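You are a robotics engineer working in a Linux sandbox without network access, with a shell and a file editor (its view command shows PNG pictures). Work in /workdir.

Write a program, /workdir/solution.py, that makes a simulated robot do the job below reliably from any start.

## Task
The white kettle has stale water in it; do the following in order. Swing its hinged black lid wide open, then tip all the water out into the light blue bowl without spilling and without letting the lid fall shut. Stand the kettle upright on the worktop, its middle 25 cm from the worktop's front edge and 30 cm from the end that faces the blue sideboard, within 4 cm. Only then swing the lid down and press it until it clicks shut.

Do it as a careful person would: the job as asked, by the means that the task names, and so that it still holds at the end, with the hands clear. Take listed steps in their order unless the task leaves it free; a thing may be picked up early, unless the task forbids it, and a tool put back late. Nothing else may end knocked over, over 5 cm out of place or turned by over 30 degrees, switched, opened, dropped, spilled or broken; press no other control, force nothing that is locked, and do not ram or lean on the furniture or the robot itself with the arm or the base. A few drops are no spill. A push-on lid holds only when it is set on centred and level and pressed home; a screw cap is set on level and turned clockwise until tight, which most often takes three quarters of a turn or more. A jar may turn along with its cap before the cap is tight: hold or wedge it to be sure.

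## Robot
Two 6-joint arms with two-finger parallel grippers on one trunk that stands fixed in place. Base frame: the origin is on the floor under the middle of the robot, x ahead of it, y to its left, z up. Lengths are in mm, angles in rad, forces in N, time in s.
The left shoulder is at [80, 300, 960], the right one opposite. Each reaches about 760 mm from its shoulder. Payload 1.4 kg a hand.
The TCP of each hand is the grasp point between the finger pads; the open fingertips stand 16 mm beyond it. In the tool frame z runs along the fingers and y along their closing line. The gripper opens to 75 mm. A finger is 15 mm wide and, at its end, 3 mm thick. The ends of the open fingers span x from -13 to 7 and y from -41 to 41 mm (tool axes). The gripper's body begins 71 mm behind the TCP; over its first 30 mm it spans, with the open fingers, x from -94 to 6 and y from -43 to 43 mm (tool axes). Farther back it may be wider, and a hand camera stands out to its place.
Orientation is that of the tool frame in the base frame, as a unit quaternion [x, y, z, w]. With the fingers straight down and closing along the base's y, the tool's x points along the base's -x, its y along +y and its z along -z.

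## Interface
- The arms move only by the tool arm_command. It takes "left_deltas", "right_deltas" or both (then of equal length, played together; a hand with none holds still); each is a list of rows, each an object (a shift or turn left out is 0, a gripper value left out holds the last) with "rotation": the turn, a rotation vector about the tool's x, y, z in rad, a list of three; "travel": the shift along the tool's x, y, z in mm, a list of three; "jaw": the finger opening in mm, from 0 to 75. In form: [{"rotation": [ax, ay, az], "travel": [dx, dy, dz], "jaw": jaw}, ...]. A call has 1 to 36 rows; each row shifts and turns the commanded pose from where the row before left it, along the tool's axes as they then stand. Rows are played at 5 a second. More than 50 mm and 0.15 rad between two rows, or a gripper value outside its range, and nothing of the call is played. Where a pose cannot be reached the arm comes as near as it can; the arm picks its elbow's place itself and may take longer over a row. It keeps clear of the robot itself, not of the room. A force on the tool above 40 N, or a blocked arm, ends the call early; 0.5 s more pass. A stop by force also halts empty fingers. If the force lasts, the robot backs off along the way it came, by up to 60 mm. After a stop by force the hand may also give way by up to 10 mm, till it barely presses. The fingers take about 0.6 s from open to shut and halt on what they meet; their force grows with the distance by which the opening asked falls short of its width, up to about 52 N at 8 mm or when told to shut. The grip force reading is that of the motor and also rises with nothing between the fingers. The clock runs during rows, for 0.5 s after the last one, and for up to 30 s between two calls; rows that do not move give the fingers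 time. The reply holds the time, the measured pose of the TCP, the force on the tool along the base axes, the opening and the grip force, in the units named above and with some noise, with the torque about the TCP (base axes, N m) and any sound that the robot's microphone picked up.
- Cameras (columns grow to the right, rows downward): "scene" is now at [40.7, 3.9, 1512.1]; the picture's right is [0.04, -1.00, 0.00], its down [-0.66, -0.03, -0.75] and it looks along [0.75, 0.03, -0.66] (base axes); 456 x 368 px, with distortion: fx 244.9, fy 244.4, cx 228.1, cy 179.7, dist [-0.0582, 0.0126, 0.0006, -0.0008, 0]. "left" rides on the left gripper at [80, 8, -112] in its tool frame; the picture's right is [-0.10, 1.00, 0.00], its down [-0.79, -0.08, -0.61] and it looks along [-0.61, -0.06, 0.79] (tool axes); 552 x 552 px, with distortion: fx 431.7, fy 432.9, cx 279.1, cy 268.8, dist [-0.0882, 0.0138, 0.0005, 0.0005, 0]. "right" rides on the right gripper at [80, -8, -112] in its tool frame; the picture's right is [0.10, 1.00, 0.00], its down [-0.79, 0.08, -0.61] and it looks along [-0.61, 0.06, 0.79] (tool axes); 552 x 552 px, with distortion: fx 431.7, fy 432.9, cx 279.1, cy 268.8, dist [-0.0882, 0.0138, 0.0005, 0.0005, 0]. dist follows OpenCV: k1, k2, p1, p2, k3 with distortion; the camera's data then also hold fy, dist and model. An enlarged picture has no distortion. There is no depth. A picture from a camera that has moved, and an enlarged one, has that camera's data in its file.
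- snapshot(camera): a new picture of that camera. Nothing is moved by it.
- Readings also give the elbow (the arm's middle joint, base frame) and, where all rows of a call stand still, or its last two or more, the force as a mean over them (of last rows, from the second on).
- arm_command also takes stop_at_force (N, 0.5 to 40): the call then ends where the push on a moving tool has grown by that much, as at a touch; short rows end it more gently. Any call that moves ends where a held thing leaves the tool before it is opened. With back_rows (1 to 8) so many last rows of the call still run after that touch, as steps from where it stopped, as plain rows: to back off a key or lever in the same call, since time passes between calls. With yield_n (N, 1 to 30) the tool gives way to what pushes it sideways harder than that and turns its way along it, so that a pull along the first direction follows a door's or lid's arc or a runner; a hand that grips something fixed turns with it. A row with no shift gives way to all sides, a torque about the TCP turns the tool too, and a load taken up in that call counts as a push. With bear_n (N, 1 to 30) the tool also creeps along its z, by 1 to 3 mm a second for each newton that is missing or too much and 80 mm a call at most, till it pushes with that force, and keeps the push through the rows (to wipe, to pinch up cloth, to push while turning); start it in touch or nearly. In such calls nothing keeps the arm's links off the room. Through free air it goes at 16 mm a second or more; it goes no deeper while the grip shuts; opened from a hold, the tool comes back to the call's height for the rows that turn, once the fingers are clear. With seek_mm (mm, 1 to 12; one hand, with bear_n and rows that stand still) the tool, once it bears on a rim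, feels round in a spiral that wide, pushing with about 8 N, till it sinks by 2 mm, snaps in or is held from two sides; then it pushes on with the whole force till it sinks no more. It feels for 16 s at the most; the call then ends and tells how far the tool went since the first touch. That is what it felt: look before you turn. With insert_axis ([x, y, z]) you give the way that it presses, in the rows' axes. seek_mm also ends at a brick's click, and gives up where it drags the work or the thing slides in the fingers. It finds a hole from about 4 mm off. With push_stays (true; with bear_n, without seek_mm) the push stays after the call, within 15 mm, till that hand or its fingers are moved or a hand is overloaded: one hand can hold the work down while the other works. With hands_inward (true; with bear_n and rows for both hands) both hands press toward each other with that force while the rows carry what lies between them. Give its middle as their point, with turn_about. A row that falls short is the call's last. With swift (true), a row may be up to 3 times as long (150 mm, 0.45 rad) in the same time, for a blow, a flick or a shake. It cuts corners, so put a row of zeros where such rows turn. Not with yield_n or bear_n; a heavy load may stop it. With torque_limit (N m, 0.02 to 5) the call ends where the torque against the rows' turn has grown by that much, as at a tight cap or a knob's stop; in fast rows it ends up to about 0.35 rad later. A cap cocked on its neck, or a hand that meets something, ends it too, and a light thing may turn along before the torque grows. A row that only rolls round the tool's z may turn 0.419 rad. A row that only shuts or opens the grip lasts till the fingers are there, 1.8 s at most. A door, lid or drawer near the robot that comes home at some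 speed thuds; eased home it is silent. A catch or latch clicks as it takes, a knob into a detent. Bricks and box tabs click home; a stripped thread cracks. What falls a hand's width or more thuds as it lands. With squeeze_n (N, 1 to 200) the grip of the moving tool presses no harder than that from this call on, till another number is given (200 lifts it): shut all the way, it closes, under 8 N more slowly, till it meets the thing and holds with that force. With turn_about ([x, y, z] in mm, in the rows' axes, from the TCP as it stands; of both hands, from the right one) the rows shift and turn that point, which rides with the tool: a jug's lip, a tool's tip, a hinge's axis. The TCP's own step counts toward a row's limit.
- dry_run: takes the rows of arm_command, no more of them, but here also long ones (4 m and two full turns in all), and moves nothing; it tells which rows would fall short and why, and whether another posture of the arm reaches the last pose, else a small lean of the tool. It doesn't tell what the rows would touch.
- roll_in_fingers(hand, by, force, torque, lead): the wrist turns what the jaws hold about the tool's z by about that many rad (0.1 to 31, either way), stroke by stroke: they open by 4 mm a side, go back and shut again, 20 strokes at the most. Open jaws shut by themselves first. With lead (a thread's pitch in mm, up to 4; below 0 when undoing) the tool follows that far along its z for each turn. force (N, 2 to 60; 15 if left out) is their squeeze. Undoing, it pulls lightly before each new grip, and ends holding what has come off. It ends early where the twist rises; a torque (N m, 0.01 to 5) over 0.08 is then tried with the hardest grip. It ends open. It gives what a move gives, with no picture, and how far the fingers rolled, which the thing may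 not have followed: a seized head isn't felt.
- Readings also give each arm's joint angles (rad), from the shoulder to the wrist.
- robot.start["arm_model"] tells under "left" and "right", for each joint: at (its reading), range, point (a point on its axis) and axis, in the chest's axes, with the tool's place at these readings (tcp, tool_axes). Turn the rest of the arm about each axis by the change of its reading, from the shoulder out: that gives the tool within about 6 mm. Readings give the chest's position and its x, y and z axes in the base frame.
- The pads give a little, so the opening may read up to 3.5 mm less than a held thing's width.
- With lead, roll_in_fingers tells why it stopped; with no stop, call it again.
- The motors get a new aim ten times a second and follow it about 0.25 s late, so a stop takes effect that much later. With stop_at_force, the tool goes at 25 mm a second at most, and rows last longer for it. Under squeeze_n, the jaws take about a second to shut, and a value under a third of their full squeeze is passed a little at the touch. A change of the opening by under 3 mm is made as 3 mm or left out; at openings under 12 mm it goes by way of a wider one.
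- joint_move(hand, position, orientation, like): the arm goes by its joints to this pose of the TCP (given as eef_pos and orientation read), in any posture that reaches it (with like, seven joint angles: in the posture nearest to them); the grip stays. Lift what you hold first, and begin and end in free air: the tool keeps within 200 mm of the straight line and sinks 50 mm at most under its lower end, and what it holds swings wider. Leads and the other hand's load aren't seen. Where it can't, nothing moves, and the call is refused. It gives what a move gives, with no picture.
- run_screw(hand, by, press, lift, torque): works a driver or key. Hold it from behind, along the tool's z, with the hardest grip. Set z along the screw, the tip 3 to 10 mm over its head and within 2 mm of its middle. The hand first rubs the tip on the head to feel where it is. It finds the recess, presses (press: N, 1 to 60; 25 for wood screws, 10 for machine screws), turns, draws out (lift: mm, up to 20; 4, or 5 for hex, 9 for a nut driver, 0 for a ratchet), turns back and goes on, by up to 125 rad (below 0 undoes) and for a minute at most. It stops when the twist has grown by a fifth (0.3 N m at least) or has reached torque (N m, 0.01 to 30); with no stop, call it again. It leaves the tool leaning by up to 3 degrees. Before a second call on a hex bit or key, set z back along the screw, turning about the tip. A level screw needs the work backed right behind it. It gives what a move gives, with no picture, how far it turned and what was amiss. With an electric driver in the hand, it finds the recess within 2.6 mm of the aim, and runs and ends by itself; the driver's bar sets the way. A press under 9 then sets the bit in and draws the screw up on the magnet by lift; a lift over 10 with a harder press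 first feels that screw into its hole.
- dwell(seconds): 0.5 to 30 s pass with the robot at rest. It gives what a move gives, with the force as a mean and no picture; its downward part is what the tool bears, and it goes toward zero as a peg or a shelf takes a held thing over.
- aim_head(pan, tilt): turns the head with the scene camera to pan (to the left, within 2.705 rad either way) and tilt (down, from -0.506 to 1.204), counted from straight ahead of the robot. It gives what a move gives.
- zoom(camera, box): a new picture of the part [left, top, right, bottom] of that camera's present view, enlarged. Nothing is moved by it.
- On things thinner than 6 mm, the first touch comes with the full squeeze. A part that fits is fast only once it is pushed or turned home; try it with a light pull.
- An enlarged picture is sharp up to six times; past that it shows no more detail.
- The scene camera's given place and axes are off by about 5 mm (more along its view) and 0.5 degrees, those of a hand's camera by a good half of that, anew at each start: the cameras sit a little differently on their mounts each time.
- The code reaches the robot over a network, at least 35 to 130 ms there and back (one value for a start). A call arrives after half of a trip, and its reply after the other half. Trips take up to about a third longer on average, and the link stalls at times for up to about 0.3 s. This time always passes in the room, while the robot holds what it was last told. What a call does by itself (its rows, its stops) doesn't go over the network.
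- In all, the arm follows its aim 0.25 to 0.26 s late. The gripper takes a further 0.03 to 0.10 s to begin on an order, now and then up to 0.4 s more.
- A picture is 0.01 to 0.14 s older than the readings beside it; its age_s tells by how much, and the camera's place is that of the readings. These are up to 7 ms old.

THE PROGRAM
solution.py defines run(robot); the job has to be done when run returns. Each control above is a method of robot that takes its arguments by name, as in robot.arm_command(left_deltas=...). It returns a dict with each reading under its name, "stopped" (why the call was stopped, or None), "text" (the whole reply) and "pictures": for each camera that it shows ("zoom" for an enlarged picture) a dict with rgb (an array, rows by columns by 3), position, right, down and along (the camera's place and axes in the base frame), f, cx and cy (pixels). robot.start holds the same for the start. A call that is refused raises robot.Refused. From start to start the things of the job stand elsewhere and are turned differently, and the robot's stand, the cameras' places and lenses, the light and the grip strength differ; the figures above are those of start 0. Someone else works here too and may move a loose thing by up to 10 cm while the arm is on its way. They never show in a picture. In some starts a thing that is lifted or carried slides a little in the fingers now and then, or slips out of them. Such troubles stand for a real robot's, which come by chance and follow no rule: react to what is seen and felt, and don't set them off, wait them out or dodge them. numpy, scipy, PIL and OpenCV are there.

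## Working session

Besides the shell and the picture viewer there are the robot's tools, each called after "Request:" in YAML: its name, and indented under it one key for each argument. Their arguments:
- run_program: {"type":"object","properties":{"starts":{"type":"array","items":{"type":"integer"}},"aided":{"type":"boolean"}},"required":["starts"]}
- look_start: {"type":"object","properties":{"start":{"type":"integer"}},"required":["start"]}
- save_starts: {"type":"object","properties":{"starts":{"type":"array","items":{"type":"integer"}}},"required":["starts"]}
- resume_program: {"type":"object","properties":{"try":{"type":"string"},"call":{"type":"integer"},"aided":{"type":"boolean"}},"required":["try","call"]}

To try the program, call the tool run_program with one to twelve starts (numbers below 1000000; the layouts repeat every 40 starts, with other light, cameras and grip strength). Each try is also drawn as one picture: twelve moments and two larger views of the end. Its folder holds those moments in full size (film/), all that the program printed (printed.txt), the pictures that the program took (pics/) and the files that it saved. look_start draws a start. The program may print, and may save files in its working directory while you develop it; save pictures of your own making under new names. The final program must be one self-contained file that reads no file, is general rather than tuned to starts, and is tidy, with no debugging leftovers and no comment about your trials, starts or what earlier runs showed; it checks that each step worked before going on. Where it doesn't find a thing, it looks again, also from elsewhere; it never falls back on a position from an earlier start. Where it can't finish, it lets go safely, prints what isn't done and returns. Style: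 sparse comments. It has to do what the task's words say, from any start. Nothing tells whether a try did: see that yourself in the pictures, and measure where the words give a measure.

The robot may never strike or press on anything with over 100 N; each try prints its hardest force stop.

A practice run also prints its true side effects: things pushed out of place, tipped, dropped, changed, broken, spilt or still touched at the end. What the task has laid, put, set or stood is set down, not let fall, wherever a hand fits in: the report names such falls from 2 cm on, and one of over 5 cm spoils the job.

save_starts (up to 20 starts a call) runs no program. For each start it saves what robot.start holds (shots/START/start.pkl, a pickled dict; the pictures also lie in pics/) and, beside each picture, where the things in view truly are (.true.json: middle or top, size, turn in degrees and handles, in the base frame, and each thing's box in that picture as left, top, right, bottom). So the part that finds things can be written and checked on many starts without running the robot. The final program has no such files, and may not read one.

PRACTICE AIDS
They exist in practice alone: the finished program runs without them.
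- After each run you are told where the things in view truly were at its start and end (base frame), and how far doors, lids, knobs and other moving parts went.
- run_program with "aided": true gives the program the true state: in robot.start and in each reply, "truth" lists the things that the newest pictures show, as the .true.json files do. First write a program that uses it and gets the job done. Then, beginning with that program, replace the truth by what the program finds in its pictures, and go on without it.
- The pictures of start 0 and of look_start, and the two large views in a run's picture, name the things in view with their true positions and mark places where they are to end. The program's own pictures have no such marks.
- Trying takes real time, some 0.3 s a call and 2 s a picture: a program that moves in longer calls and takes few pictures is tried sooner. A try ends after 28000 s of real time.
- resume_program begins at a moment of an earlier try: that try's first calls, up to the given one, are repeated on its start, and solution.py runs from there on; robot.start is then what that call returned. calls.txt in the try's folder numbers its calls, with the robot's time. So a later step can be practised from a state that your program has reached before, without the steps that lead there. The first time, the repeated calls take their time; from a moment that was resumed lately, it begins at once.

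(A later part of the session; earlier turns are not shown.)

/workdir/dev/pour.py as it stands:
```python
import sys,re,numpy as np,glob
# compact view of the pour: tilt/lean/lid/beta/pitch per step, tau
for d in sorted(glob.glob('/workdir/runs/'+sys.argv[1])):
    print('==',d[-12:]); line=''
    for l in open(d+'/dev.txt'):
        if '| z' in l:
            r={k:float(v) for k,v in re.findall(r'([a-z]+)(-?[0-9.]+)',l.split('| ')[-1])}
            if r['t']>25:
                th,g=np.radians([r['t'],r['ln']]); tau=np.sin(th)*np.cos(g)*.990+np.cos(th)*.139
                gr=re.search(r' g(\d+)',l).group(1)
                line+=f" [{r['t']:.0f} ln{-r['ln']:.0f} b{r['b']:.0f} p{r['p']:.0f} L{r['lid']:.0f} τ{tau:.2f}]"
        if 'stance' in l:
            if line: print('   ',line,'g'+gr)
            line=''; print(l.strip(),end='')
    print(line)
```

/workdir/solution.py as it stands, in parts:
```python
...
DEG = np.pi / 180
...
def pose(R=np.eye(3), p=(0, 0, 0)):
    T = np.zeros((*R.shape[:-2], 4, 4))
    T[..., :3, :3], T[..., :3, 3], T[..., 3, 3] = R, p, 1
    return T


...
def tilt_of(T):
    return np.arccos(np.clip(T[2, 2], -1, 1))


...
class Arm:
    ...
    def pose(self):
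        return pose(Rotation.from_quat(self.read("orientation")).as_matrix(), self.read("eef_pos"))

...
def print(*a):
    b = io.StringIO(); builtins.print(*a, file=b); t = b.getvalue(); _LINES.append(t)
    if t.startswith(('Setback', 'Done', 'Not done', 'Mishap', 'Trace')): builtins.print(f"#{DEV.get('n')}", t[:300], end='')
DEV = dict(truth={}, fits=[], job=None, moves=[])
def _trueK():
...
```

```bash
cd /workdir && python3 dev/pour.py '041_start*'; python3 dev/pour.py '039_start*'
```

```text
== 41_start6007
stance [70.  0.  4. 20.] mark 1.19stance [70.  0.  4. 34.] mark 1.02     [26 ln-3 b23 p13 L82 τ0.56] [28 ln-2 b23 p13 L81 τ0.59] [31 ln-2 b23 p13 L81 τ0.63] [34 ln-3 b23 p12 L81 τ0.67] g58
stance [75.  3.  4. 48.] mark 1.26     [37 ln-2 b23 p13 L81 τ0.71] [40 ln-1 b23 p13 L81 τ0.74] [42 ln-1 b23 p13 L81 τ0.77] [46 ln0 b23 p13 L81 τ0.81] [48 ln0 b23 p13 L81 τ0.83] g58
stance [80. 19.  4. 60.] mark 2.43     [50 ln2 b23 p13 L81 τ0.85] [52 ln5 b23 p13 L81 τ0.86] [55 ln8 b23 p13 L81 τ0.88] [56 ln11 b23 p13 L81 τ0.88] [58 ln14 b23 p12 L81 τ0.89] [60 ln17 b22 p12 L81 τ0.89] g58
stance [85. 27.  4. 72.] mark 3.12     [62 ln19 b23 p12 L81 τ0.89] [65 ln20 b22 p12 L81 τ0.90] [67 ln22 b22 p11 L81 τ0.90] [69 ln23 b20 p10 L81 τ0.90] [72 ln24 b19 p9 L81 τ0.90] g58
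stance [90. 29.  4. 82.] mark 2.42     [74 ln24 b19 p8 L81 τ0.91] [75 ln25 b18 p8 L81 τ0.90] [78 ln26 b18 p7 L81 τ0.90] [79 ln27 b17 p7 L81 τ0.89] [82 ln22 b9 p7 L81 τ0.93] g58
stance [95. 29.  4. 91.] mark 1.65     [83 ln22 b9 p6 L81 τ0.93] [85 ln24 b9 p6 L81 τ0.91] [87 ln26 b9 p6 L81 τ0.90] [89 ln21 b1 p6 L81 τ0.93] [91 ln23 b1 p6 L81 τ0.91] g58
stance [105.  27.   4. 100.] mark 1.39     [93 ln23 b1 p6 L81 τ0.90] [94 ln23 b1 p6 L81 τ0.90] [96 ln24 b1 p6 L81 τ0.88] [98 ln26 b1 p6 L81 τ0.86] [100 ln26 b1 p6 L81 τ0.85] g58
stance [110.  23.   4. 108.] mark 0.78     [103 ln26 b1 p6 L81 τ0.84] [106 ln26 b1 p6 L81 τ0.82] [108 ln24 b1 p6 L81 τ0.82] g58
stance [105.  29.   4.  91.] mark 0.83     [106 ln25 b1 p6 L81 τ0.82] [103 ln26 b1 p6 L81 τ0.84] [101 ln26 b1 p6 L81 τ0.85] [97 ln28 b2 p6 L81 τ0.85] [94 ln29 b1 p6 L81 τ0.85] [92 ln25 b-3 p6 L81 τ0.89] g58
stance [100.  27.   4.  72.] mark 1.06     [88 ln21 b-7 p4 L80 τ0.93] [85 ln22 b-7 p4 L80 τ0.93] [82 ln22 b-7 p4 L80 τ0.93] [80 ln23 b-7 p4 L80 τ0.92] [77 ln24 b-7 p4 L80 τ0.91] [73 ln24 b-7 p4 L80 τ0.91] [71 ln24 b-7 p4 L80 τ0.90] g59
stance [95.  3.  4. 48.] mark 1.79     [69 ln22 b-7 p4 L80 τ0.91] [66 ln18 b-7 p5 L80 τ0.92] [64 ln16 b-7 p4 L80 τ0.92] [62 ln14 b-7 p4 L80 τ0.91] [60 ln13 b-7 p4 L80 τ0.90] [58 ln11 b-7 p4 L80 τ0.90] [55 ln9 b-7 p4 L80 τ0.88] [53 ln7 b-7 p5 L80 τ0.87] [51 ln6 b-7 p5 L80 τ0.85] [49 ln4 b-7 p4 L80 τ0.84] g58
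stance [95.  0.  4. 20.] mark 1.15 [45 ln3 b-7 p5 L80 τ0.80] [42 ln3 b-7 p5 L80 τ0.76] [39 ln3 b-7 p5 L80 τ0.73] [35 ln2 b-7 p4 L81 τ0.68] [32 ln2 b-7 p5 L81 τ0.64] [29 ln1 b-7 p5 L81 τ0.60] [26 ln1 b-7 p5 L81 τ0.56]
== 41_start6013
stance [45.  0.  4. 20.] mark 1.04stance [45.  0.  4. 34.] mark 0.82     [28 ln-0 b21 p11 L81 τ0.59] [30 ln-0 b21 p11 L81 τ0.62] [33 ln1 b21 p11 L81 τ0.66] g60
stance [50.  3.  4. 48.] mark 0.93     [36 ln2 b21 p12 L81 τ0.69] [39 ln1 b21 p12 L81 τ0.73] [42 ln2 b21 p12 L81 τ0.77] [44 ln3 b21 p12 L81 τ0.79] [47 ln4 b21 p12 L81 τ0.82] g60
stance [60. 19.  4. 60.] mark 1.95     [49 ln6 b21 p13 L81 τ0.83] [52 ln8 b21 p13 L81 τ0.86] [53 ln11 b21 p13 L81 τ0.86] [56 ln15 b21 p13 L81 τ0.87] [57 ln17 b21 p13 L81 τ0.87] [60 ln20 b21 p13 L81 τ0.88] g60
stance [70. 27.  4. 72.] mark 2.41     [62 ln22 b21 p14 L81 τ0.88] [64 ln24 b21 p14 L81 τ0.87] [67 ln25 b21 p14 L81 τ0.88] [69 ln27 b20 p14 L81 τ0.87] [71 ln29 b21 p14 L81 τ0.86] g59
stance [75. 29.  4. 82.] mark 2.13     [73 ln29 b20 p14 L81 τ0.87] [75 ln30 b20 p13 L81 τ0.86] [78 ln31 b20 p13 L81 τ0.86] [81 ln30 b20 p13 L81 τ0.87] g60
stance [85. 29.  4. 91.] mark 1.34     [83 ln30 b20 p12 L81 τ0.87] [85 ln30 b19 p13 L81 τ0.87] [86 ln29 b19 p13 L81 τ0.87] [88 ln30 b19 p13 L81 τ0.86] [90 ln30 b19 p13 L81 τ0.86] g60
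stance [ 95.  27.  20. 100.] mark 0.62     [92 ln30 b19 p13 L81 τ0.85] [94 ln30 b19 p14 L81 τ0.85] [96 ln30 b19 p13 L81 τ0.84] [98 ln29 b19 p13 L81 τ0.84] [100 ln29 b20 p13 L81 τ0.83] g60
stance [115.  33.  20. 108.] mark 0.69     [101 ln30 b19 p14 L81 τ0.82] [102 ln31 b19 p14 L81 τ0.80] [104 ln33 b19 p14 L81 τ0.77] [105 ln34 b19 p14 L81 τ0.76] [106 ln33 b18 p13 L81 τ0.76] [107 ln33 b18 p14 L81 τ0.75] [107 ln33 b18 p14 L81 τ0.75] g60
stance [85. 29.  4. 91.] mark 1.12     [106 ln33 b18 p13 L81 τ0.76] [104 ln32 b17 p13 L81 τ0.78] [103 ln31 b18 p13 L81 τ0.80] [102 ln31 b17 p13 L81 τ0.80] [100 ln30 b17 p13 L81 τ0.82] [100 ln30 b17 p13 L81 τ0.82] [98 ln30 b17 p13 L81 τ0.83] [97 ln29 b17 p13 L81 τ0.84] [96 ln29 b17 p13 L81 τ0.85] [94 ln29 b17 p13 L81 τ0.85] [93 ln29 b17 p13 L81 τ0.86] g60
stance [70. 27.  4. 72.] mark 2.57     [91 ln28 b17 p13 L81 τ0.87] [88 ln28 b17 p13 L81 τ0.88] [86 ln28 b17 p13 L81 τ0.88] [83 ln28 b17 p13 L81 τ0.88] [80 ln28 b17 p12 L81 τ0.88] [78 ln28 b17 p13 L81 τ0.88] [76 ln28 b17 p13 L81 τ0.88] [72 ln28 b17 p12 L81 τ0.87] g60
stance [60.  3.  4. 48.] mark 0.94     [71 ln24 b17 p13 L81 τ0.90] [68 ln23 b17 p12 L81 τ0.90] [65 ln20 b16 p12 L81 τ0.90] [63 ln19 b17 p12 L81 τ0.90] [60 ln16 b17 p11 L81 τ0.89] [57 ln13 b16 p12 L81 τ0.88] [55 ln11 b16 p11 L81 τ0.88] [52 ln8 b16 p11 L81 τ0.86] [50 ln5 b16 p11 L81 τ0.84] [48 ln3 b16 p11 L81 τ0.83] g60
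stance [60.  0.  4. 20.] mark 0.86 [44 ln2 b17 p10 L81 τ0.79] [41 ln1 b16 p10 L81 τ0.75] [38 ln1 b16 p10 L81 τ0.72] [35 ln0 b17 p10 L81 τ0.68] [32 ln-1 b17 p10 L81 τ0.64] [29 ln-2 b17 p9 L81 τ0.60] [26 ln-4 b17 p9 L81 τ0.56]
== 39_start4034
stance [80.  0.  4. 20.] mark 1.69stance [85.  0.  4. 34.] mark 1.37     [28 ln-1 b19 p7 L81 τ0.59] [31 ln-1 b19 p7 L81 τ0.63] [33 ln-1 b19 p8 L81 τ0.66] g52
stance [90.  3.  4. 48.] mark 1.84     [36 ln-1 b18 p8 L81 τ0.69] [39 ln-0 b18 p8 L81 τ0.73] [42 ln-0 b18 p8 L81 τ0.77] [45 ln1 b18 p9 L81 τ0.80] [48 ln1 b17 p9 L81 τ0.83] g52
stance [100.  19.   4.  60.] mark 2.95     [50 ln4 b17 p9 L81 τ0.85] [52 ln7 b17 p9 L81 τ0.86] [54 ln10 b16 p9 L81 τ0.87] [56 ln12 b16 p9 L81 τ0.88] [58 ln15 b16 p9 L81 τ0.88] [60 ln18 b16 p10 L81 τ0.88] g52
stance [110.  27.   4.  72.] mark 3.40     [62 ln19 b16 p10 L81 τ0.89] [64 ln21 b16 p10 L81 τ0.89] [67 ln23 b16 p10 L81 τ0.89] [69 ln25 b15 p10 L81 τ0.89] [71 ln27 b15 p9 L81 τ0.88] g52
stance [120.  29.   4.  82.] mark 2.70     [73 ln27 b14 p10 L81 τ0.88] [75 ln28 b14 p9 L81 τ0.88] [77 ln27 b13 p8 L81 τ0.89] [79 ln28 b13 p9 L81 τ0.88] [81 ln28 b13 p8 L81 τ0.89] g52
stance [125.  29.   4.  91.] mark 2.00     [83 ln29 b13 p9 L81 τ0.88] [85 ln28 b13 p9 L81 τ0.88] [87 ln29 b13 p9 L81 τ0.87] [90 ln29 b13 p9 L81 τ0.87] g52
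stance [130.  27.   4. 100.] mark 1.14     [93 ln29 b13 p9 L81 τ0.86] [95 ln28 b13 p10 L81 τ0.86] [98 ln28 b14 p10 L81 τ0.85] [100 ln28 b14 p11 L81 τ0.84] g52
stance [140.  28.   4. 108.] mark 0.89     [103 ln29 b14 p11 L81 τ0.81] [104 ln29 b14 p11 L81 τ0.81] [106 ln29 b14 p11 L81 τ0.79] [108 ln30 b14 p11 L81 τ0.77] g53
stance [125.  29.   4.  91.] mark 1.74     [107 ln30 b14 p11 L81 τ0.78] [104 ln29 b14 p11 L81 τ0.81] [101 ln29 b14 p11 L81 τ0.82] [98 ln28 b13 p10 L81 τ0.85] [96 ln27 b13 p10 L81 τ0.86] [94 ln27 b13 p11 L81 τ0.87] [92 ln27 b12 p10 L81 τ0.88] g52
stance [115.  27.   4.  72.] mark 3.14     [89 ln27 b12 p10 L81 τ0.88] [87 ln26 b12 p9 L81 τ0.90] [84 ln26 b12 p9 L81 τ0.90] [81 ln26 b12 p9 L81 τ0.90] [78 ln26 b12 p9 L81 τ0.90] [75 ln25 b12 p8 L81 τ0.90] [72 ln25 b12 p8 L81 τ0.90] g52
stance [100.   3.   4.  48.] mark 1.17     [71 ln23 b12 p8 L81 τ0.91] [69 ln22 b13 p8 L81 τ0.91] [66 ln19 b12 p8 L81 τ0.91] [64 ln16 b12 p8 L81 τ0.92] [62 ln13 b12 p8 L81 τ0.92] [59 ln11 b12 p7 L81 τ0.90] [57 ln8 b13 p7 L81 τ0.90] [55 ln6 b13 p7 L81 τ0.89] [53 ln3 b13 p7 L81 τ0.87] [50 ln0 b13 p7 L81 τ0.85] g52
stance [95.  0.  4. 20.] mark 0.95 [48 ln1 b13 p6 L81 τ0.83] [44 ln-0 b14 p6 L81 τ0.79] [41 ln-1 b14 p6 L81 τ0.75] [38 ln-1 b15 p5 L81 τ0.72] [35 ln-2 b15 p5 L81 τ0.68] [32 ln-3 b15 p5 L81 τ0.64] [29 ln-5 b15 p5 L81 τ0.60] [26 ln-8 b16 p5 L81 τ0.55]
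== 39_start4035
stance [50.  0. 64. 20.] mark 0.81stance [55. 10. 54. 34.] mark 0.76     [28 ln5 b23 p12 L81 τ0.59] [31 ln6 b23 p12 L81 τ0.63] [34 ln8 b23 p12 L81 τ0.66] g58
stance [60. 13. 44. 48.] mark 0.97     [37 ln10 b23 p12 L81 τ0.70] [40 ln11 b23 p13 L81 τ0.73] [42 ln12 b22 p13 L81 τ0.75] [45 ln11 b23 p12 L81 τ0.79] [47 ln13 b23 p12 L81 τ0.80] g58
stance [65. 19. 28. 60.] mark 1.08     [50 ln14 b23 p12 L81 τ0.83] [53 ln16 b22 p13 L81 τ0.84] [56 ln18 b22 p13 L81 τ0.86] [59 ln19 b22 p12 L81 τ0.87] g58
stance [70. 27.  4. 72.] mark 1.26     [62 ln21 b22 p13 L81 τ0.88] [64 ln22 b22 p12 L81 τ0.89] [66 ln24 b22 p12 L81 τ0.88] [69 ln25 b21 p11 L81 τ0.89] [71 ln25 b20 p10 L81 τ0.89] g58
stance [75. 29.  4. 82.] mark 1.46     [73 ln25 b19 p10 L81 τ0.90] [75 ln25 b19 p9 L81 τ0.90] [77 ln26 b19 p9 L81 τ0.90] [79 ln27 b19 p9 L81 τ0.89] [81 ln27 b18 p9 L81 τ0.89] g58
stance [80. 29.  4. 91.] mark 1.41     [84 ln27 b18 p9 L81 τ0.89] [86 ln27 b18 p9 L81 τ0.89] [89 ln28 b18 p9 L81 τ0.88] [91 ln28 b18 p9 L81 τ0.87] g58
stance [ 85.  27.   4. 100.] mark 0.90     [92 ln29 b18 p9 L81 τ0.86] [95 ln30 b18 p9 L81 τ0.84] [98 ln30 b18 p9 L81 τ0.83] [99 ln29 b18 p9 L81 τ0.83] g58
stance [ 95.  23.  20. 108.] mark 0.30     [102 ln28 b18 p9 L81 τ0.83] [104 ln26 b18 p9 L81 τ0.83] [106 ln24 b18 p9 L81 τ0.83] [108 ln23 b18 p9 L81 τ0.82] g58
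stance [80. 29.  4. 91.] mark 1.46     [106 ln23 b18 p10 L81 τ0.84] [104 ln23 b18 p10 L81 τ0.85] [101 ln24 b18 p10 L81 τ0.86] [98 ln26 b18 p9 L81 τ0.86] [96 ln27 b18 p10 L81 τ0.86] [93 ln28 b18 p9 L81 τ0.87] [91 ln29 b18 p9 L81 τ0.86] g58
stance [70. 27.  4. 72.] mark 1.58     [88 ln29 b18 p9 L81 τ0.87] [85 ln30 b18 p9 L81 τ0.87] [82 ln29 b18 p9 L81 τ0.88] [80 ln29 b18 p9 L81 τ0.88] [77 ln28 b18 p9 L81 τ0.88] [74 ln29 b18 p9 L81 τ0.87] [72 ln28 b18 p9 L81 τ0.87] g58
stance [60. 13.  4. 48.] mark 0.92     [70 ln25 b18 p9 L81 τ0.89] [67 ln24 b18 p9 L81 τ0.89] [65 ln22 b18 p9 L81 τ0.89] [62 ln21 b18 p9 L81 τ0.88] [59 ln19 b18 p9 L81 τ0.87] [56 ln17 b18 p9 L81 τ0.86] [54 ln16 b18 p9 L81 τ0.85] [51 ln15 b18 p9 L81 τ0.83] [48 ln13 b18 p9 L81 τ0.81] g58
stance [50.  0.  4. 20.] mark 0.82 [45 ln12 b18 p9 L81 τ0.78] [42 ln10 b18 p9 L81 τ0.76] [39 ln9 b18 p8 L81 τ0.72] [35 ln8 b18 p9 L81 τ0.68] [33 ln7 b18 p8 L81 τ0.65] [29 ln5 b18 p8 L81 τ0.60] [26 ln2 b18 p8 L81 τ0.56]
== 39_start5003
stance [60.  5. 64. 20.] mark 0.70stance [65. 10. 54. 34.] mark 0.54     [27 ln6 b19 p9 L81 τ0.57] [30 ln6 b18 p9 L81 τ0.61] [34 ln7 b18 p8 L81 τ0.66] g50
stance [70. 13. 44. 48.] mark 0.84     [36 ln10 b17 p9 L81 τ0.69] [39 ln10 b17 p8 L81 τ0.72] [42 ln11 b17 p9 L81 τ0.75] [45 ln11 b17 p9 L81 τ0.79] [47 ln12 b16 p9 L81 τ0.80] g50
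stance [70. 19. 28. 60.] mark 1.07     [49 ln14 b16 p9 L81 τ0.82] [52 ln14 b16 p9 L81 τ0.84] [55 ln16 b15 p9 L81 τ0.86] [58 ln16 b15 p9 L81 τ0.88] [60 ln17 b14 p8 L81 τ0.89] g50
stance [70. 27.  4. 72.] mark 1.22     [62 ln18 b13 p8 L81 τ0.90] [64 ln18 b12 p7 L81 τ0.91] [67 ln19 b11 p6 L81 τ0.92] [69 ln20 b10 p5 L81 τ0.92] [72 ln21 b9 p5 L81 τ0.92] g50
stance [75. 29.  4. 82.] mark 1.57     [73 ln22 b8 p5 L81 τ0.92] [75 ln24 b8 p5 L81 τ0.91] [77 ln24 b7 p5 L81 τ0.91] [78 ln25 b6 p5 L81 τ0.91] [80 ln21 b0 p4 L81 τ0.93] g50
stance [80. 29.  4. 91.] mark 0.94     [82 ln22 b-0 p4 L81 τ0.93] [85 ln23 b-0 p4 L81 τ0.92] [86 ln24 b-1 p5 L81 τ0.91] [88 ln20 b-7 p4 L81 τ0.93] [90 ln22 b-7 p4 L81 τ0.92] g50
stance [ 90.  27.  20. 100.] mark 0.70     [91 ln23 b-7 p4 L81 τ0.91] [93 ln24 b-8 p4 L81 τ0.90] [95 ln25 b-8 p4 L81 τ0.88] [97 ln25 b-8 p5 L81 τ0.87] [99 ln26 b-8 p5 L81 τ0.86] g50
stance [105.  23.  20. 108.] mark 0.74     [100 ln27 b-8 p5 L81 τ0.84] [101 ln26 b-8 p4 L81 τ0.85] [103 ln26 b-8 p5 L81 τ0.84] [104 ln26 b-8 p4 L81 τ0.83] [105 ln25 b-8 p4 L81 τ0.83] [107 ln24 b-8 p5 L81 τ0.82] g50
stance [85. 29.  4. 91.] mark 0.73     [105 ln24 b-8 p4 L81 τ0.84] [103 ln24 b-8 p4 L81 τ0.85] [101 ln25 b-8 p4 L81 τ0.85] [99 ln26 b-8 p4 L81 τ0.86] [98 ln26 b-8 p4 L81 τ0.86] [96 ln23 b-13 p4 L81 τ0.89] [94 ln23 b-14 p4 L81 τ0.90] [93 ln24 b-14 p4 L81 τ0.90] g50
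stance [75. 22.  4. 72.] mark 1.23     [91 ln23 b-14 p4 L81 τ0.91] [88 ln22 b-14 p4 L81 τ0.92] [85 ln22 b-14 p3 L81 τ0.93] [83 ln22 b-14 p4 L81 τ0.93] [79 ln22 b-13 p3 L81 τ0.93] [76 ln22 b-14 p3 L81 τ0.92] [73 ln22 b-13 p3 L81 τ0.92] g50
stance [70.  3.  4. 48.] mark 1.01     [70 ln19 b-14 p3 L81 τ0.93] [68 ln18 b-13 p3 L81 τ0.93] [65 ln16 b-13 p2 L81 τ0.92] [62 ln15 b-13 p2 L81 τ0.91] [61 ln12 b-13 p2 L81 τ0.91] [58 ln10 b-13 p2 L81 τ0.90] [55 ln8 b-13 p1 L81 τ0.88] [53 ln6 b-13 p1 L81 τ0.87] [50 ln3 b-13 p1 L81 τ0.85] [48 ln2 b-13 p1 L81 τ0.83] g50
stance [65.  0.  4. 20.] mark 0.91 [46 ln1 b-13 p0 L81 τ0.81] [42 ln1 b-12 p-0 L81 τ0.77] [39 ln1 b-12 p-0 L81 τ0.73] [35 ln1 b-12 p-0 L81 τ0.68] [33 ln0 b-12 p-0 L81 τ0.66] [28 ln2 b-11 p-1 L81 τ0.59] [26 ln2 b-11 p-1 L81 τ0.56]
== 39_start5027
stance [45.  0. 64. 20.] mark 1.07stance [50. 10. 54. 34.] mark 0.88     [26 ln4 b21 p13 L82 τ0.56] [29 ln6 b21 p13 L81 τ0.60] [32 ln7 b21 p13 L81 τ0.64] [35 ln9 b21 p13 L81 τ0.67] g51
stance [55.  8. 44. 48.] mark 0.78     [38 ln9 b21 p13 L81 τ0.71] [40 ln9 b20 p13 L81 τ0.74] [43 ln9 b21 p14 L81 τ0.77] [46 ln8 b20 p13 L81 τ0.80] [48 ln8 b20 p13 L81 τ0.82] g51
stance [60. 19. 28. 60.] mark 1.29     [50 ln11 b20 p13 L81 τ0.83] [52 ln14 b21 p14 L81 τ0.84] [55 ln16 b20 p14 L81 τ0.86] [57 ln18 b20 p13 L81 τ0.87] [60 ln21 b21 p14 L81 τ0.87] g52
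stance [65. 27.  4. 72.] mark 1.43     [62 ln22 b20 p14 L81 τ0.88] [64 ln23 b20 p13 L81 τ0.88] [67 ln25 b20 p13 L81 τ0.88] [69 ln26 b20 p13 L81 τ0.88] [71 ln27 b20 p13 L81 τ0.88] g52
stance [75. 29.  4. 82.] mark 1.56     [73 ln27 b19 p12 L81 τ0.88] [75 ln28 b19 p13 L81 τ0.88] [78 ln28 b19 p12 L81 τ0.88] [80 ln28 b19 p12 L81 τ0.88] [82 ln29 b19 p12 L81 τ0.88] g51
stance [85. 29.  4. 91.] mark 1.52     [83 ln28 b18 p12 L81 τ0.88] [85 ln27 b17 p12 L81 τ0.89] [87 ln26 b16 p12 L81 τ0.90] [89 ln26 b16 p11 L81 τ0.89] [91 ln26 b16 p12 L81 τ0.89] g51
stance [ 90.  27.   4. 100.] mark 0.78     [93 ln26 b16 p11 L81 τ0.88] [95 ln27 b16 p12 L81 τ0.87] [98 ln28 b16 p11 L81 τ0.85] [101 ln28 b16 p12 L81 τ0.83] g51
stance [110.  33.   4. 108.] mark 0.84     [102 ln30 b16 p12 L81 τ0.81] [103 ln31 b16 p12 L81 τ0.80] [104 ln32 b16 p12 L81 τ0.78] [105 ln32 b15 p12 L81 τ0.77] [106 ln32 b15 p12 L81 τ0.77] [107 ln32 b16 p12 L81 τ0.76] [107 ln32 b15 p12 L81 τ0.76] [108 ln32 b15 p12 L81 τ0.76] g51
stance [85. 29.  4. 91.] mark 1.47     [107 ln33 b15 p12 L81 τ0.75] [105 ln32 b15 p12 L81 τ0.77] [103 ln31 b15 p11 L81 τ0.80] [101 ln30 b15 p11 L81 τ0.82] [100 ln30 b15 p12 L81 τ0.82] [99 ln29 b15 p12 L81 τ0.83] [96 ln29 b15 p11 L81 τ0.85] [95 ln29 b15 p11 L81 τ0.85] [94 ln29 b15 p11 L81 τ0.85] [92 ln28 b15 p11 L81 τ0.87] g51
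stance [75. 27.  4. 72.] mark 1.58     [90 ln28 b15 p12 L81 τ0.87] [86 ln28 b15 p12 L81 τ0.88] [84 ln28 b15 p12 L81 τ0.88] [81 ln28 b15 p12 L81 τ0.89] [79 ln27 b15 p12 L81 τ0.89] [75 ln28 b15 p12 L81 τ0.88] [73 ln28 b15 p12 L81 τ0.88] g51
stance [70.  8. 44. 48.] mark 0.90     [70 ln25 b15 p11 L81 τ0.89] [67 ln22 b14 p12 L81 τ0.90] [65 ln21 b15 p12 L81 τ0.90] [62 ln19 b15 p11 L81 τ0.89] [59 ln16 b14 p11 L81 τ0.89] [57 ln15 b15 p12 L81 τ0.88] [54 ln12 b14 p12 L81 τ0.87] [51 ln10 b14 p11 L81 τ0.85] [48 ln8 b14 p11 L81 τ0.82] g51
stance [60.  0. 64. 20.] mark 1.04 [46 ln7 b14 p11 L81 τ0.80] [43 ln7 b14 p11 L81 τ0.77] [39 ln6 b14 p11 L81 τ0.73] [36 ln5 b14 p11 L81 τ0.69] [33 ln4 b15 p11 L81 τ0.65] [30 ln4 b15 p11 L81 τ0.61] [27 ln2 b15 p11 L81 τ0.57]
== 39_start5032
stance [60.  0.  4. 20.] mark 2.21stance [70.  0.  4. 34.] mark 1.39     [27 ln0 b18 p14 L81 τ0.57] [29 ln1 b18 p14 L81 τ0.60] [31 ln-0 b18 p14 L81 τ0.63] [34 ln0 b19 p14 L81 τ0.67] g56
stance [75.  3.  4. 48.] mark 1.72     [36 ln0 b19 p14 L81 τ0.69] [39 ln1 b18 p14 L81 τ0.73] [42 ln1 b18 p15 L81 τ0.77] [45 ln2 b19 p15 L81 τ0.80] [48 ln2 b19 p14 L81 τ0.83] g57
stance [85. 19.  4. 60.] mark 2.70     [50 ln4 b19 p15 L81 τ0.85] [51 ln6 b19 p15 L81 τ0.85] [54 ln9 b18 p15 L81 τ0.87] [56 ln12 b19 p15 L81 τ0.88] [58 ln15 b19 p15 L81 τ0.88] [61 ln17 b18 p15 L81 τ0.90] g57
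stance [90. 27.  4. 72.] mark 3.29     [62 ln19 b18 p15 L81 τ0.89] [65 ln21 b18 p15 L81 τ0.90] [67 ln23 b18 p15 L81 τ0.89] [69 ln25 b18 p14 L81 τ0.89] [72 ln26 b18 p14 L81 τ0.89] g56
stance [100.  29.   4.  82.] mark 2.60     [74 ln27 b17 p14 L81 τ0.89] [76 ln26 b17 p13 L81 τ0.90] [77 ln28 b16 p12 L81 τ0.88] [80 ln27 b15 p11 L81 τ0.89] [81 ln27 b16 p11 L81 τ0.89] g56
stance [110.  29.   4.  91.] mark 2.03     [83 ln27 b15 p11 L81 τ0.89] [85 ln27 b15 p11 L81 τ0.89] [87 ln27 b15 p11 L81 τ0.89] [89 ln27 b15 p12 L81 τ0.88] [91 ln28 b15 p12 L81 τ0.87] g56
stance [115.  27.   4. 100.] mark 1.29     [93 ln27 b15 p11 L81 τ0.87] [96 ln28 b15 p11 L81 τ0.85] [98 ln28 b15 p11 L81 τ0.85] [101 ln28 b15 p11 L81 τ0.83] g56
stance [125.  28.   4. 108.] mark 0.92     [102 ln28 b15 p11 L81 τ0.83] [105 ln28 b16 p12 L81 τ0.81] [107 ln27 b15 p12 L81 τ0.80] [108 ln28 b16 p11 L81 τ0.79] g56
stance [115.  29.   4.  91.] mark 2.16     [106 ln28 b15 p12 L81 τ0.80] [103 ln27 b14 p12 L81 τ0.83] [100 ln27 b14 p12 L81 τ0.84] [97 ln27 b13 p12 L81 τ0.86] [94 ln26 b13 p11 L81 τ0.88] [91 ln26 b13 p11 L81 τ0.89] g57
stance [105.  27.   4.  72.] mark 3.05     [88 ln26 b12 p12 L81 τ0.89] [85 ln25 b12 p11 L81 τ0.91] [82 ln24 b12 p11 L81 τ0.91] [80 ln25 b12 p11 L81 τ0.91] [76 ln24 b12 p11 L81 τ0.91] [73 ln24 b12 p11 L81 τ0.91] [71 ln25 b12 p11 L81 τ0.89] g56
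stance [95.  3.  4. 48.] mark 0.98     [68 ln23 b12 p11 L81 τ0.90] [67 ln21 b12 p11 L81 τ0.91] [64 ln19 b12 p11 L81 τ0.90] [62 ln17 b12 p11 L81 τ0.90] [60 ln14 b12 p11 L81 τ0.90] [57 ln12 b12 p11 L81 τ0.89] [55 ln8 b12 p10 L81 τ0.88] [53 ln6 b12 p10 L81 τ0.87] [50 ln4 b12 p10 L81 τ0.85] [48 ln1 b11 p10 L81 τ0.83] g56
stance [85.  0.  4. 20.] mark 1.08 [45 ln1 b12 p10 L81 τ0.80] [41 ln1 b12 p11 L81 τ0.75] [39 ln0 b11 p11 L81 τ0.73] [36 ln-0 b11 p10 L81 τ0.69] [33 ln-1 b12 p10 L81 τ0.66] [29 ln-4 b11 p10 L81 τ0.60] [26 ln-5 b11 p10 L81 τ0.56]
== 39_start5038
stance [55.  0. 64. 20.] mark 1.30stance [50.  0. 54. 34.] mark 0.88     [28 ln-1 b21 p10 L81 τ0.59] [31 ln-1 b21 p10 L81 τ0.63] [34 ln-1 b21 p10 L81 τ0.67] g54
stance [55.  3. 44. 48.] mark 0.87     [37 ln-0 b21 p10 L81 τ0.71] [39 ln0 b21 p10 L81 τ0.73] [42 ln1 b20 p11 L81 τ0.77] [45 ln2 b20 p10 L81 τ0.80] [48 ln1 b20 p10 L81 τ0.83] g54
stance [60. 19.  4. 60.] mark 1.41     [49 ln5 b20 p11 L81 τ0.84] [51 ln8 b20 p11 L81 τ0.85] [54 ln10 b20 p11 L81 τ0.87] [55 ln13 b20 p11 L81 τ0.87] [58 ln16 b19 p11 L81 τ0.88] [59 ln17 b18 p10 L81 τ0.88] g54
stance [70. 27.  4. 72.] mark 2.05     [61 ln17 b17 p9 L81 τ0.90] [63 ln17 b16 p9 L81 τ0.91] [65 ln18 b15 p7 L81 τ0.91] [67 ln18 b14 p7 L81 τ0.92] [69 ln19 b13 p6 L81 τ0.92] [70 ln21 b12 p5 L81 τ0.92] g54
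stance [80. 29.  4. 82.] mark 2.06     [72 ln20 b11 p5 L81 τ0.93] [73 ln22 b11 p5 L81 τ0.92] [75 ln24 b10 p5 L81 τ0.91] [77 ln24 b9 p5 L81 τ0.91] [78 ln20 b4 p5 L81 τ0.94] [80 ln22 b4 p4 L81 τ0.93] g55
stance [85. 29.  4. 91.] mark 1.21     [82 ln22 b4 p4 L81 τ0.93] [84 ln23 b3 p5 L81 τ0.92] [86 ln19 b-2 p4 L81 τ0.94] [88 ln21 b-2 p4 L80 τ0.93] [90 ln22 b-3 p5 L80 τ0.92] g54
stance [ 95.  27.  20. 100.] mark 0.93     [92 ln23 b-2 p5 L80 τ0.91] [94 ln24 b-3 p4 L80 τ0.89] [95 ln26 b-3 p5 L80 τ0.87] [97 ln27 b-3 p4 L80 τ0.86] [99 ln28 b-2 p5 L80 τ0.84] g54
stance [105.  28.  20. 108.] mark 0.74     [101 ln28 b-3 p5 L80 τ0.83] [103 ln28 b-3 p5 L80 τ0.82] [104 ln28 b-3 p5 L81 τ0.81] [106 ln28 b-3 p5 L81 τ0.80] [107 ln28 b-3 p5 L81 τ0.80] g54
stance [90. 29.  4. 91.] mark 1.29     [106 ln29 b-3 p5 L81 τ0.79] [103 ln29 b-3 p4 L81 τ0.81] [101 ln29 b-3 p4 L81 τ0.82] [99 ln29 b-3 p4 L81 τ0.83] [96 ln29 b-4 p4 L81 τ0.85] [94 ln29 b-3 p4 L81 τ0.85] [91 ln28 b-4 p4 L81 τ0.87] g54
stance [80. 27.  4. 72.] mark 1.66     [89 ln29 b-4 p4 L81 τ0.87] [86 ln28 b-4 p4 L81 τ0.88] [84 ln27 b-4 p4 L81 τ0.89] [81 ln26 b-4 p4 L81 τ0.90] [78 ln27 b-4 p4 L81 τ0.89] [75 ln26 b-4 p4 L81 τ0.90] [73 ln27 b-4 p3 L81 τ0.88] g54
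stance [70.  3.  4. 48.] mark 1.20     [71 ln23 b-4 p3 L81 τ0.91] [68 ln21 b-4 p3 L81 τ0.91] [66 ln19 b-4 p3 L81 τ0.91] [63 ln17 b-3 p3 L81 τ0.91] [61 ln15 b-3 p3 L81 τ0.90] [58 ln12 b-3 p3 L81 τ0.89] [56 ln11 b-3 p3 L81 τ0.88] [53 ln9 b-3 p2 L81 τ0.86] [51 ln6 b-3 p2 L81 τ0.85] [48 ln5 b-3 p2 L81 τ0.83] g54
stance [65.  0.  4. 20.] mark 1.09 [45 ln5 b-2 p2 L81 τ0.80] [42 ln4 b-2 p2 L81 τ0.76] [39 ln4 b-2 p2 L81 τ0.73] [35 ln3 b-2 p1 L81 τ0.68] [33 ln3 b-2 p2 L81 τ0.66] [30 ln2 b-2 p1 L81 τ0.62] [27 ln2 b-2 p1 L81 τ0.57]
```

```bash
cd /workdir && ls runs/040_start6007 && cat runs/040_start6007/printed.txt | head && grep -n -i "zoom" runs/040_start6007/calls.txt | head -60 | cut -c1-150; sed -n 200,203p runs/040_start6007/calls.txt | cut -c1-400; cat dev/mkexp.py
```

```text
calls.txt
film
film.png
pics
printed.txt
solution.py
Not done: keeping the lid from falling shut. All else is done.
9:9 14.2 s zoom
24:24 46.8 s zoom
41:41 84.0 s zoom
49:49 104.1 s zoom
64:64 116.2 s zoom
73:73 123.2 s zoom
85:85 133.1 s zoom
97:97 142.6 s zoom
109:109 152.1 s zoom
110:110 152.4 s zoom
116:116 156.9 s zoom
117:117 157.3 s zoom
123:123 162.0 s zoom
124:124 162.4 s zoom
132:132 168.6 s zoom
133:133 168.9 s zoom
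140:140 174.2 s zoom
141:141 174.5 s zoom
148:148 179.7 s zoom
154:154 184.2 s zoom
160:160 188.7 s zoom
165:165 197.3 s zoom
172:172 202.7 s zoom
180:180 208.9 s zoom
191:191 217.8 s zoom
201:201 226.0 s zoom
211:211 234.4 s zoom
221:221 242.3 s zoom
231:231 250.2 s zoom
247:247 263.1 s zoom
250:250 265.4 s zoom
268:268 288.7 s zoom
276:276 307.7 s zoom
291:291 319.7 s zoom
292:292 320.2 s zoom
293:293 320.3 s zoom
299:299 324.8 s zoom
303:303 327.6 s zoom
323:323 350.4 s zoom
340:340 384.0 s zoom
200 225.9 s joint_move
201 226.0 s zoom
202 227.6 s joint_move
203 228.4 s joint_move
"""mkexp.py RUN CALL EXPFILE : solution.py = src + state of the arms at that call + experiment"""
import sys,re,pickle,glob,numpy as np
run,call,exp=sys.argv[1],int(sys.argv[2]),sys.argv[3]
L=pickle.load(open(run+'/log.pkl','rb'))
nums=[int(m) for m in re.findall(r'^   #(\d+) ',open(run+'/dev.txt').read(),re.M)]
st={}
for n,m in zip(nums,L['moves']):
    if n<=call: st[m['h']]={k:np.array(m[k]).tolist() for k in ('aim','cmd','load','load_at')}
src=''.join(open(f).read() for f in sorted(glob.glob('/workdir/src/[a-z]_*.py')))
src+=f'''
STATE={st!r}
def resumed(robot):
    job=Job(robot); DEV['n']={call}
    for t in robot.start.get('truth',[]): DEV['truth'][t['name']]=t
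    for h,s in STATE.items():
        a=job.arms[h]; a.aim,a.command,a.load,a.load_at=np.array(s['aim']),np.array(s['cmd']),s['load'],np.array(s['load_at'])
        a.trim=inverse(h,a.command)[0]-inverse(h,a.aim)[0]+a.load*sag(h,a.aim,a.load_at)
    job.turn_head(VIEWS[0]) if False else None
    job.view=VIEWS[0]; job.turn_head(VIEWS[0])
    return job
def lidinfo(arm=None):
    K=_trueK(); g=-K[2,:3]; a=82*DEG; out=f"TRUE tilt {{tilt_of(K)/DEG:.0f}} lean {{np.degrees(np.arctan2(g[1],-g[0])):.0f}} tau {{-g[0]*np.sin(a)-g[2]*np.cos(a):.3f}} lid {{DEV['truth']['kettle lid']['now']}}"
    if arm: z=(np.linalg.inv(K)@arm.pose)[:3,2]; out+=f" beta {{np.degrees(np.arctan2(z[1],z[0]))%360-90:.1f}} pitch {{-np.degrees(np.arcsin(z[2])):.1f}}"
    print(out); return DEV['truth']['kettle lid']['now']
'''+open(exp).read().replace('def run(','def _run(')
open('/workdir/solution.py','w').write(src)
```

```bash
cd /workdir && cat src/a_geo.py | sed -n 1,190p
```

```text
"""Opens the kettle, empties it into the bowl, stands it on its place and clicks the lid shut.

Lengths are in mm, angles in rad, poses are 4 x 4 matrices in the base frame. The kettle's own
frame has its origin under its axis, z up and x toward the handle.
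"""
import itertools
import time
from collections import namedtuple

import cv2
import numpy as np
from scipy.ndimage import gaussian_filter1d, map_coordinates
from scipy.spatial.transform import Rotation

X, Y, Z = np.eye(3)
DEG = np.pi / 180


class Setback(Exception):
    """A step did not work out; the scene has to be looked at afresh."""


# ---------------------------------------------------------------- geometry

def unit(v):
    return v / (np.linalg.norm(v, axis=-1, keepdims=True) + 1e-9)


def level(angle):
    return np.stack([np.cos(angle), np.sin(angle), 0 * angle], -1)


def rot(axis, angle):
    vector = np.asarray(axis) * np.asarray(angle)[..., None]
    return Rotation.from_rotvec(vector.reshape(-1, 3)).as_matrix().reshape(*vector.shape, 3)


def pose(R=np.eye(3), p=(0, 0, 0)):
    T = np.zeros((*R.shape[:-2], 4, 4))
    T[..., :3, :3], T[..., :3, 3], T[..., 3, 3] = R, p, 1
    return T


def move(T, pts):
    shift = T[..., None, :3, 3] if np.ndim(pts) > 1 else T[..., :3, 3]
    return pts @ np.swapaxes(T[..., :3, :3], -1, -2) + shift


def shifted(T, by):
    return pose(p=by) @ T


def backed(T, distance):
    return T @ pose(p=-distance * Z)


def turn_between(A, B):
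    return Rotation.from_matrix(A[:3, :3].T @ B[:3, :3]).as_rotvec()


def gap(A, B):
    return np.linalg.norm(B[:3, 3] - A[:3, 3]), np.linalg.norm(turn_between(A, B))


def blend(A, B, u):
    return pose(A[:3, :3] @ rot(turn_between(A, B), u), A[:3, 3] + (B[:3, 3] - A[:3, 3]) * u)


def eased(n):
    u = np.arange(1, n + 1) / n
    return u * u * (3 - 2 * u)


def wrap(angle):
    return (angle + np.pi) % (2 * np.pi) - np.pi


def yaw_of(T):
    return np.arctan2(T[1, 0], T[0, 0])


def tilt_of(T):
    return np.arccos(np.clip(T[2, 2], -1, 1))


def pointing(azimuth, down):
    """Tool axes with the fingers toward an azimuth, dipped by an angle, the camera below them."""
    return rot(Z, azimuth) @ rot(Y, np.pi / 2 + down)


# ---------------------------------------------------------------- the arms

SIDE = {"left": -1.0, "right": 1.0}
UPPER, FORE, FORE_BEND, WRIST = 264.0, 252.2, 0.2402, 74.0
TCP_OFF = np.array([44.0, 0.0, 166.3])
LIMITS = np.array([[-2.583, 3.019], [-1.536, 2.059], [0.035, 3.054],
                   [-1.536, 1.536], [0.035, 3.107], [-2.059, 2.059]])
GIVE = np.array([0, 0.12, 0.21, 0.8, 0.8, 0.8]) / 1000  # joint sag in rad per mm of the kettle's lever
HAND_BALLS = np.array([[x, side * y, z, radius] for side in (1, -1) for x, y, z, radius in
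                       ((-3, 27, 5, 12), (-10, 25, -25, 19), (-32, 27, -30, 13), (-20, 22, -55, 27),
                        (-60, 25, -60, 22), (-22, 33, -95, 32), (-66, 33, -95, 32))]
                      + [[-44, 0, -125, 38], [-50, 0, -166, 45], [-95, 0, -166, 42],
                         [30, 0, -112, 13], [55, 0, -112, 13], [80, 0, -112, 16]], float)
FINGER_EDGE = np.array([[6.2, 7.5, -11.7], [6.2, 2.9, 14.7], [6.2, 0, 14.7], [-6, 0, 15], [-30.8, 0, -18.3]])


def arm_foot(hand):
    return np.array([60, -300 * SIDE[hand], 960.0])


def forward(hand, q):
    s = SIDE[hand]
    pitch = q[1] + q[2] + q[3]
    angles = np.array([np.pi / 2, q[1], q[1] + q[2] - FORE_BEND, pitch])
    links = np.array([20, UPPER, FORE, WRIST])
    wrist = arm_foot(hand) + level(s * q[0]) * (links @ np.sin(angles)) + Z * (links @ np.cos(angles))
    R = rot(Z, s * q[0]) @ rot(Y, pitch) @ rot(X, s * (q[4] - np.pi / 2)) @ rot(Z, s * q[5])
    return pose(R, wrist + R @ TCP_OFF)


def inverse(hand, T):
    """Joint angles and the places of shoulder, elbow and the two wrist joints, for poses [..., 4, 4]."""
    s, R = SIDE[hand], T[..., :3, :3]
    wrist = T[..., :3, 3] - R @ TCP_OFF
    d = wrist - arm_foot(hand)
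    azimuth = np.arctan2(d[..., 1], d[..., 0])
    out = level(azimuth)
    ahead, side = (np.einsum("...i,...ij->...j", v, R) for v in (out, np.cross(Z, out)))
    pitch = wrap(np.arctan2(ahead[..., 2], R[..., 2, 2]) - 2) + 2
    r = np.hypot(d[..., 0], d[..., 1]) - 20 - WRIST * np.sin(pitch)
    h = d[..., 2] - WRIST * np.cos(pitch)
    bend = np.arccos(np.clip((r * r + h * h - UPPER ** 2 - FORE ** 2) / (2 * UPPER * FORE), -1, 1))
    lean = np.arctan2(r, h) - np.arctan2(FORE * np.sin(bend), UPPER + FORE * np.cos(bend))
    q = np.stack([s * azimuth, lean, bend + FORE_BEND, pitch - lean - bend - FORE_BEND,
                  np.pi / 2 - s * np.arcsin(np.clip(side[..., 2], -1, 1)),
                  s * np.arctan2(side[..., 0], side[..., 1])], -1)
    shoulder = arm_foot(hand) + 20 * out
    elbow = shoulder + UPPER * (np.sin(lean)[..., None] * out + np.cos(lean)[..., None] * Z)
    return q, np.stack([shoulder, elbow, shoulder + r[..., None] * out + h[..., None] * Z, wrist], -2)


def sag(hand, T, centre):
    """How far the joints give under the kettle's weight, borne at a point of the tool's frame."""
    q, joints = inverse(hand, T)
    out = level(SIDE[hand] * q[..., 0])
    side, pitch = np.cross(Z, out), q[..., 1:4].sum(-1, keepdims=True)
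    axes = np.stack([0 * side, side, side, side, SIDE[hand] * (np.cos(pitch) * out - np.sin(pitch) * Z),
                     SIDE[hand] * T[..., :3, 2]], -2)
    levers = move(T, centre)[..., None, :] - joints[..., [0, 0, 1, 2, 3, 3], :]
    return GIVE * (np.cross(levers, -Z) * axes).sum(-1)


def arm_balls(hand, T):
    """Centres and radii of balls that cover the hand and the arm."""
    joints = inverse(hand, T)[1]
    along = [joints[..., i, :] * (1 - u) + joints[..., i + 1, :] * u
             for i, n in enumerate((5, 6, 2)) for u in np.arange(n) / n]
    centres = np.concatenate([move(T, HAND_BALLS[:, :3]), np.stack(along, -2)], -2)
    return centres, np.r_[HAND_BALLS[:, 3], np.full(len(along), 44.0)]


def comfort(hand, T, load_at=None):
    """1 or more well within the arm's reach, 0 at a joint's end or with the elbow nearly straight."""
    q = inverse(hand, T)[0]
    slack = (q[..., 2] - FORE_BEND - 0.4) / 0.35
    if load_at is not None:
        q = q - sag(hand, T, load_at)
    return np.minimum(slack, (np.minimum(q - LIMITS[:, 0], LIMITS[:, 1] - q).min(-1) - 0.02) / 0.2)


def straight(A, B, point=np.zeros(3)):
    """A curve of poses on which a point of the moving frame goes straight."""
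    return lambda u: blend(A @ pose(p=point), B @ pose(p=point), u) @ pose(p=-point)


def by_joints(hand, A, B):
    a, b = inverse(hand, A)[0], inverse(hand, B)[0]
    return lambda u: forward(hand, a + (b - a) * u)


def samples(curve, n=13):
    return np.array([curve(u) for u in np.linspace(0, 1, n)])


def length_of(curve):
    """In steps of 16 mm or 3 degrees."""
    marks = samples(curve)
    return sum(max(distance / 16, turn / (3 * DEG)) for distance, turn in map(gap, marks, marks[1:]))
```

```bash
cd /workdir && cat > dev/peek.py <<'EOF'

def run(robot):
    r = robot.snapshot(camera="scene")
    for t in list(robot.start.get('truth', [])) + list(r.get('truth', [])): DEV['truth'][t['name']] = t
    K = _trueK(); g = -K[2, :3]; a = 82 * DEG
    P = pose(Rotation.from_quat(robot.start['right_orientation']).as_matrix(), robot.start['right_eef_pos'])
    z = (np.linalg.inv(K) @ P)[:3, 2]
    builtins.print(f"tilt {tilt_of(K)/DEG:.0f} lean {np.degrees(np.arctan2(g[1],-g[0])):.0f} tau {-g[0]*np.sin(a)-g[2]*np.cos(a):.3f} lid {DEV['truth']['kettle lid']['now']} beta {np.degrees(np.arctan2(z[1],z[0]))%360-90:.1f} pitch {-np.degrees(np.arcsin(z[2])):.1f}")
EOF
cat src/[a-z]_*.py dev/peek.py > solution.py
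```

```text
(no output)
```

Request:
resume_program:
  try: "040_start6007"
  call: 179
  aided: true

```text
start 6007: the program ran to its end; ended at 209 s after 1 calls; force stops 0; side effects: kettle tipped; kettle is still touched; picture: runs/042_start6007/film.png
truly, at the start (base frame, mm): kettle lid middle [585.0, 231.0, 1109.0], turned to -0.0 degrees (shut 0.0, open 82.0); kettle middle [592.0, 204.0, 1008.0], turned -73.0 degrees; bowl middle [639.0, -210.0, 951.0], turned 87.0 degrees; left sink counter worktop top [738.0, 73.0, 910.0], turned -90.0 degrees; kettle switch middle [507.0, 153.0, 932.0], turned to -0.0 degrees (shut 0.0, open 14.0); sink counter cupboard door middle [477.0, 128.0, 515.0], turned to 0.0 degrees (shut 0.0, open 94.0)
truly, at the end (base frame, mm): kettle lid middle [607.0, -211.0, 1176.0], turned to 80.1 degrees (shut 0.0, open 82.0); kettle middle [647.0, -347.0, 1104.0], turned -127.0 degrees; bowl middle [639.0, -210.0, 951.0], turned 87.0 degrees; left sink counter worktop top [738.0, 73.0, 910.0], turned -90.0 degrees; tap spout middle [900.0, -600.0, 1182.0], turned to 0.0 degrees (shut 0.0, open 60.0)
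truly, parts that move: kettle lid turns from 0 (shut) to 82 (open) degrees: -0 at the start, -0 to 82 on the way, 80.1 at the end; kettle switch turns from 0 (shut) to 14 (open) degrees: -0 at the start, -0 to -0 on the way, -0 at the end; sink counter cupboard door turns from 0 (shut) to 94 (open) degrees: 0 at the start, 0 to 0 on the way, 0 at the end; spray bottle trigger turns from 0 (shut) to 20 (open) degrees: -0 at the start, -0 to -0 on the way, -0 at the end; tap spout turns from 0 (shut) to 60 (open) degrees: 0 at the start, 0 to 0 on the way, 0 at the end
tilt 70 lean -23 tau 0.904 lid 80.1 beta -5.5 pitch 4.2
```

Request:
resume_program:
  try: "040_start6007"
  call: 183
  aided: true

```text
start 6007: the program ran to its end; ended at 212 s after 1 calls; force stops 0; side effects: kettle tipped; kettle is still touched; picture: runs/043_start6007/film.png
truly, at the start (base frame, mm): kettle lid middle [585.0, 231.0, 1109.0], turned to -0.0 degrees (shut 0.0, open 82.0); kettle middle [592.0, 204.0, 1008.0], turned -73.0 degrees; bowl middle [639.0, -210.0, 951.0], turned 87.0 degrees; left sink counter worktop top [738.0, 73.0, 910.0], turned -90.0 degrees; kettle switch middle [507.0, 153.0, 932.0], turned to -0.0 degrees (shut 0.0, open 14.0); sink counter cupboard door middle [477.0, 128.0, 515.0], turned to 0.0 degrees (shut 0.0, open 94.0)
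truly, at the end (base frame, mm): kettle lid middle [624.0, -226.0, 1185.0], turned to 80.0 degrees (shut 0.0, open 82.0); kettle middle [651.0, -355.0, 1095.0], turned -108.0 degrees; bowl middle [639.0, -210.0, 951.0], turned 87.0 degrees; left sink counter worktop top [738.0, 73.0, 910.0], turned -90.0 degrees; tap spout middle [900.0, -600.0, 1182.0], turned to 0.0 degrees (shut 0.0, open 60.0)
truly, parts that move: kettle lid turns from 0 (shut) to 82 (open) degrees: -0 at the start, -0 to 80.1 on the way, 80 at the end; kettle switch turns from 0 (shut) to 14 (open) degrees: -0 at the start, -0 to -0 on the way, -0 at the end; sink counter cupboard door turns from 0 (shut) to 94 (open) degrees: 0 at the start, 0 to 0 on the way, 0 at the end; tap spout turns from 0 (shut) to 60 (open) degrees: 0 at the start, 0 to 0 on the way, 0 at the end
tilt 63 lean -14 tau 0.920 lid 80.0 beta -6.0 pitch 4.0
```

Request:
resume_program:
  try: "040_start6007"
  call: 186
  aided: true

```text
start 6007: the program ran to its end; ended at 214 s after 1 calls; force stops 0; side effects: kettle tipped; kettle is still touched; picture: runs/044_start6007/film.png
truly, at the start (base frame, mm): kettle lid middle [585.0, 231.0, 1109.0], turned to -0.0 degrees (shut 0.0, open 82.0); kettle middle [592.0, 204.0, 1008.0], turned -73.0 degrees; bowl middle [639.0, -210.0, 951.0], turned 87.0 degrees; left sink counter worktop top [738.0, 73.0, 910.0], turned -90.0 degrees; kettle switch middle [507.0, 153.0, 932.0], turned to -0.0 degrees (shut 0.0, open 14.0); sink counter cupboard door middle [477.0, 128.0, 515.0], turned to 0.0 degrees (shut 0.0, open 94.0)
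truly, at the end (base frame, mm): kettle lid middle [640.0, -258.0, 1141.0], turned to -0.0 degrees (shut 0.0, open 82.0); kettle middle [651.0, -357.0, 1108.0], turned -96.0 degrees; bowl middle [639.0, -210.0, 951.0], turned 87.0 degrees; left sink counter worktop top [738.0, 73.0, 910.0], turned -90.0 degrees; tap spout middle [900.0, -600.0, 1182.0], turned to 0.0 degrees (shut 0.0, open 60.0)
truly, parts that move: kettle lid turns from 0 (shut) to 82 (open) degrees: -0 at the start, -0 to 80.1 on the way, -0 at the end; kettle switch turns from 0 (shut) to 14 (open) degrees: -0 at the start, -0 to -0 on the way, -0 at the end; sink counter cupboard door turns from 0 (shut) to 94 (open) degrees: 0 at the start, 0 to 0 on the way, 0 at the end; tap spout turns from 0 (shut) to 60 (open) degrees: 0 at the start, 0 to 0 on the way, 0 at the end; tap lever turns from 0 (shut) to 40 (open) degrees: -0 at the start, -0 to -0 on the way, -0 at the end
tilt 56 lean -8 tau 0.893 lid -0.0 beta -5.7 pitch 4.3
```

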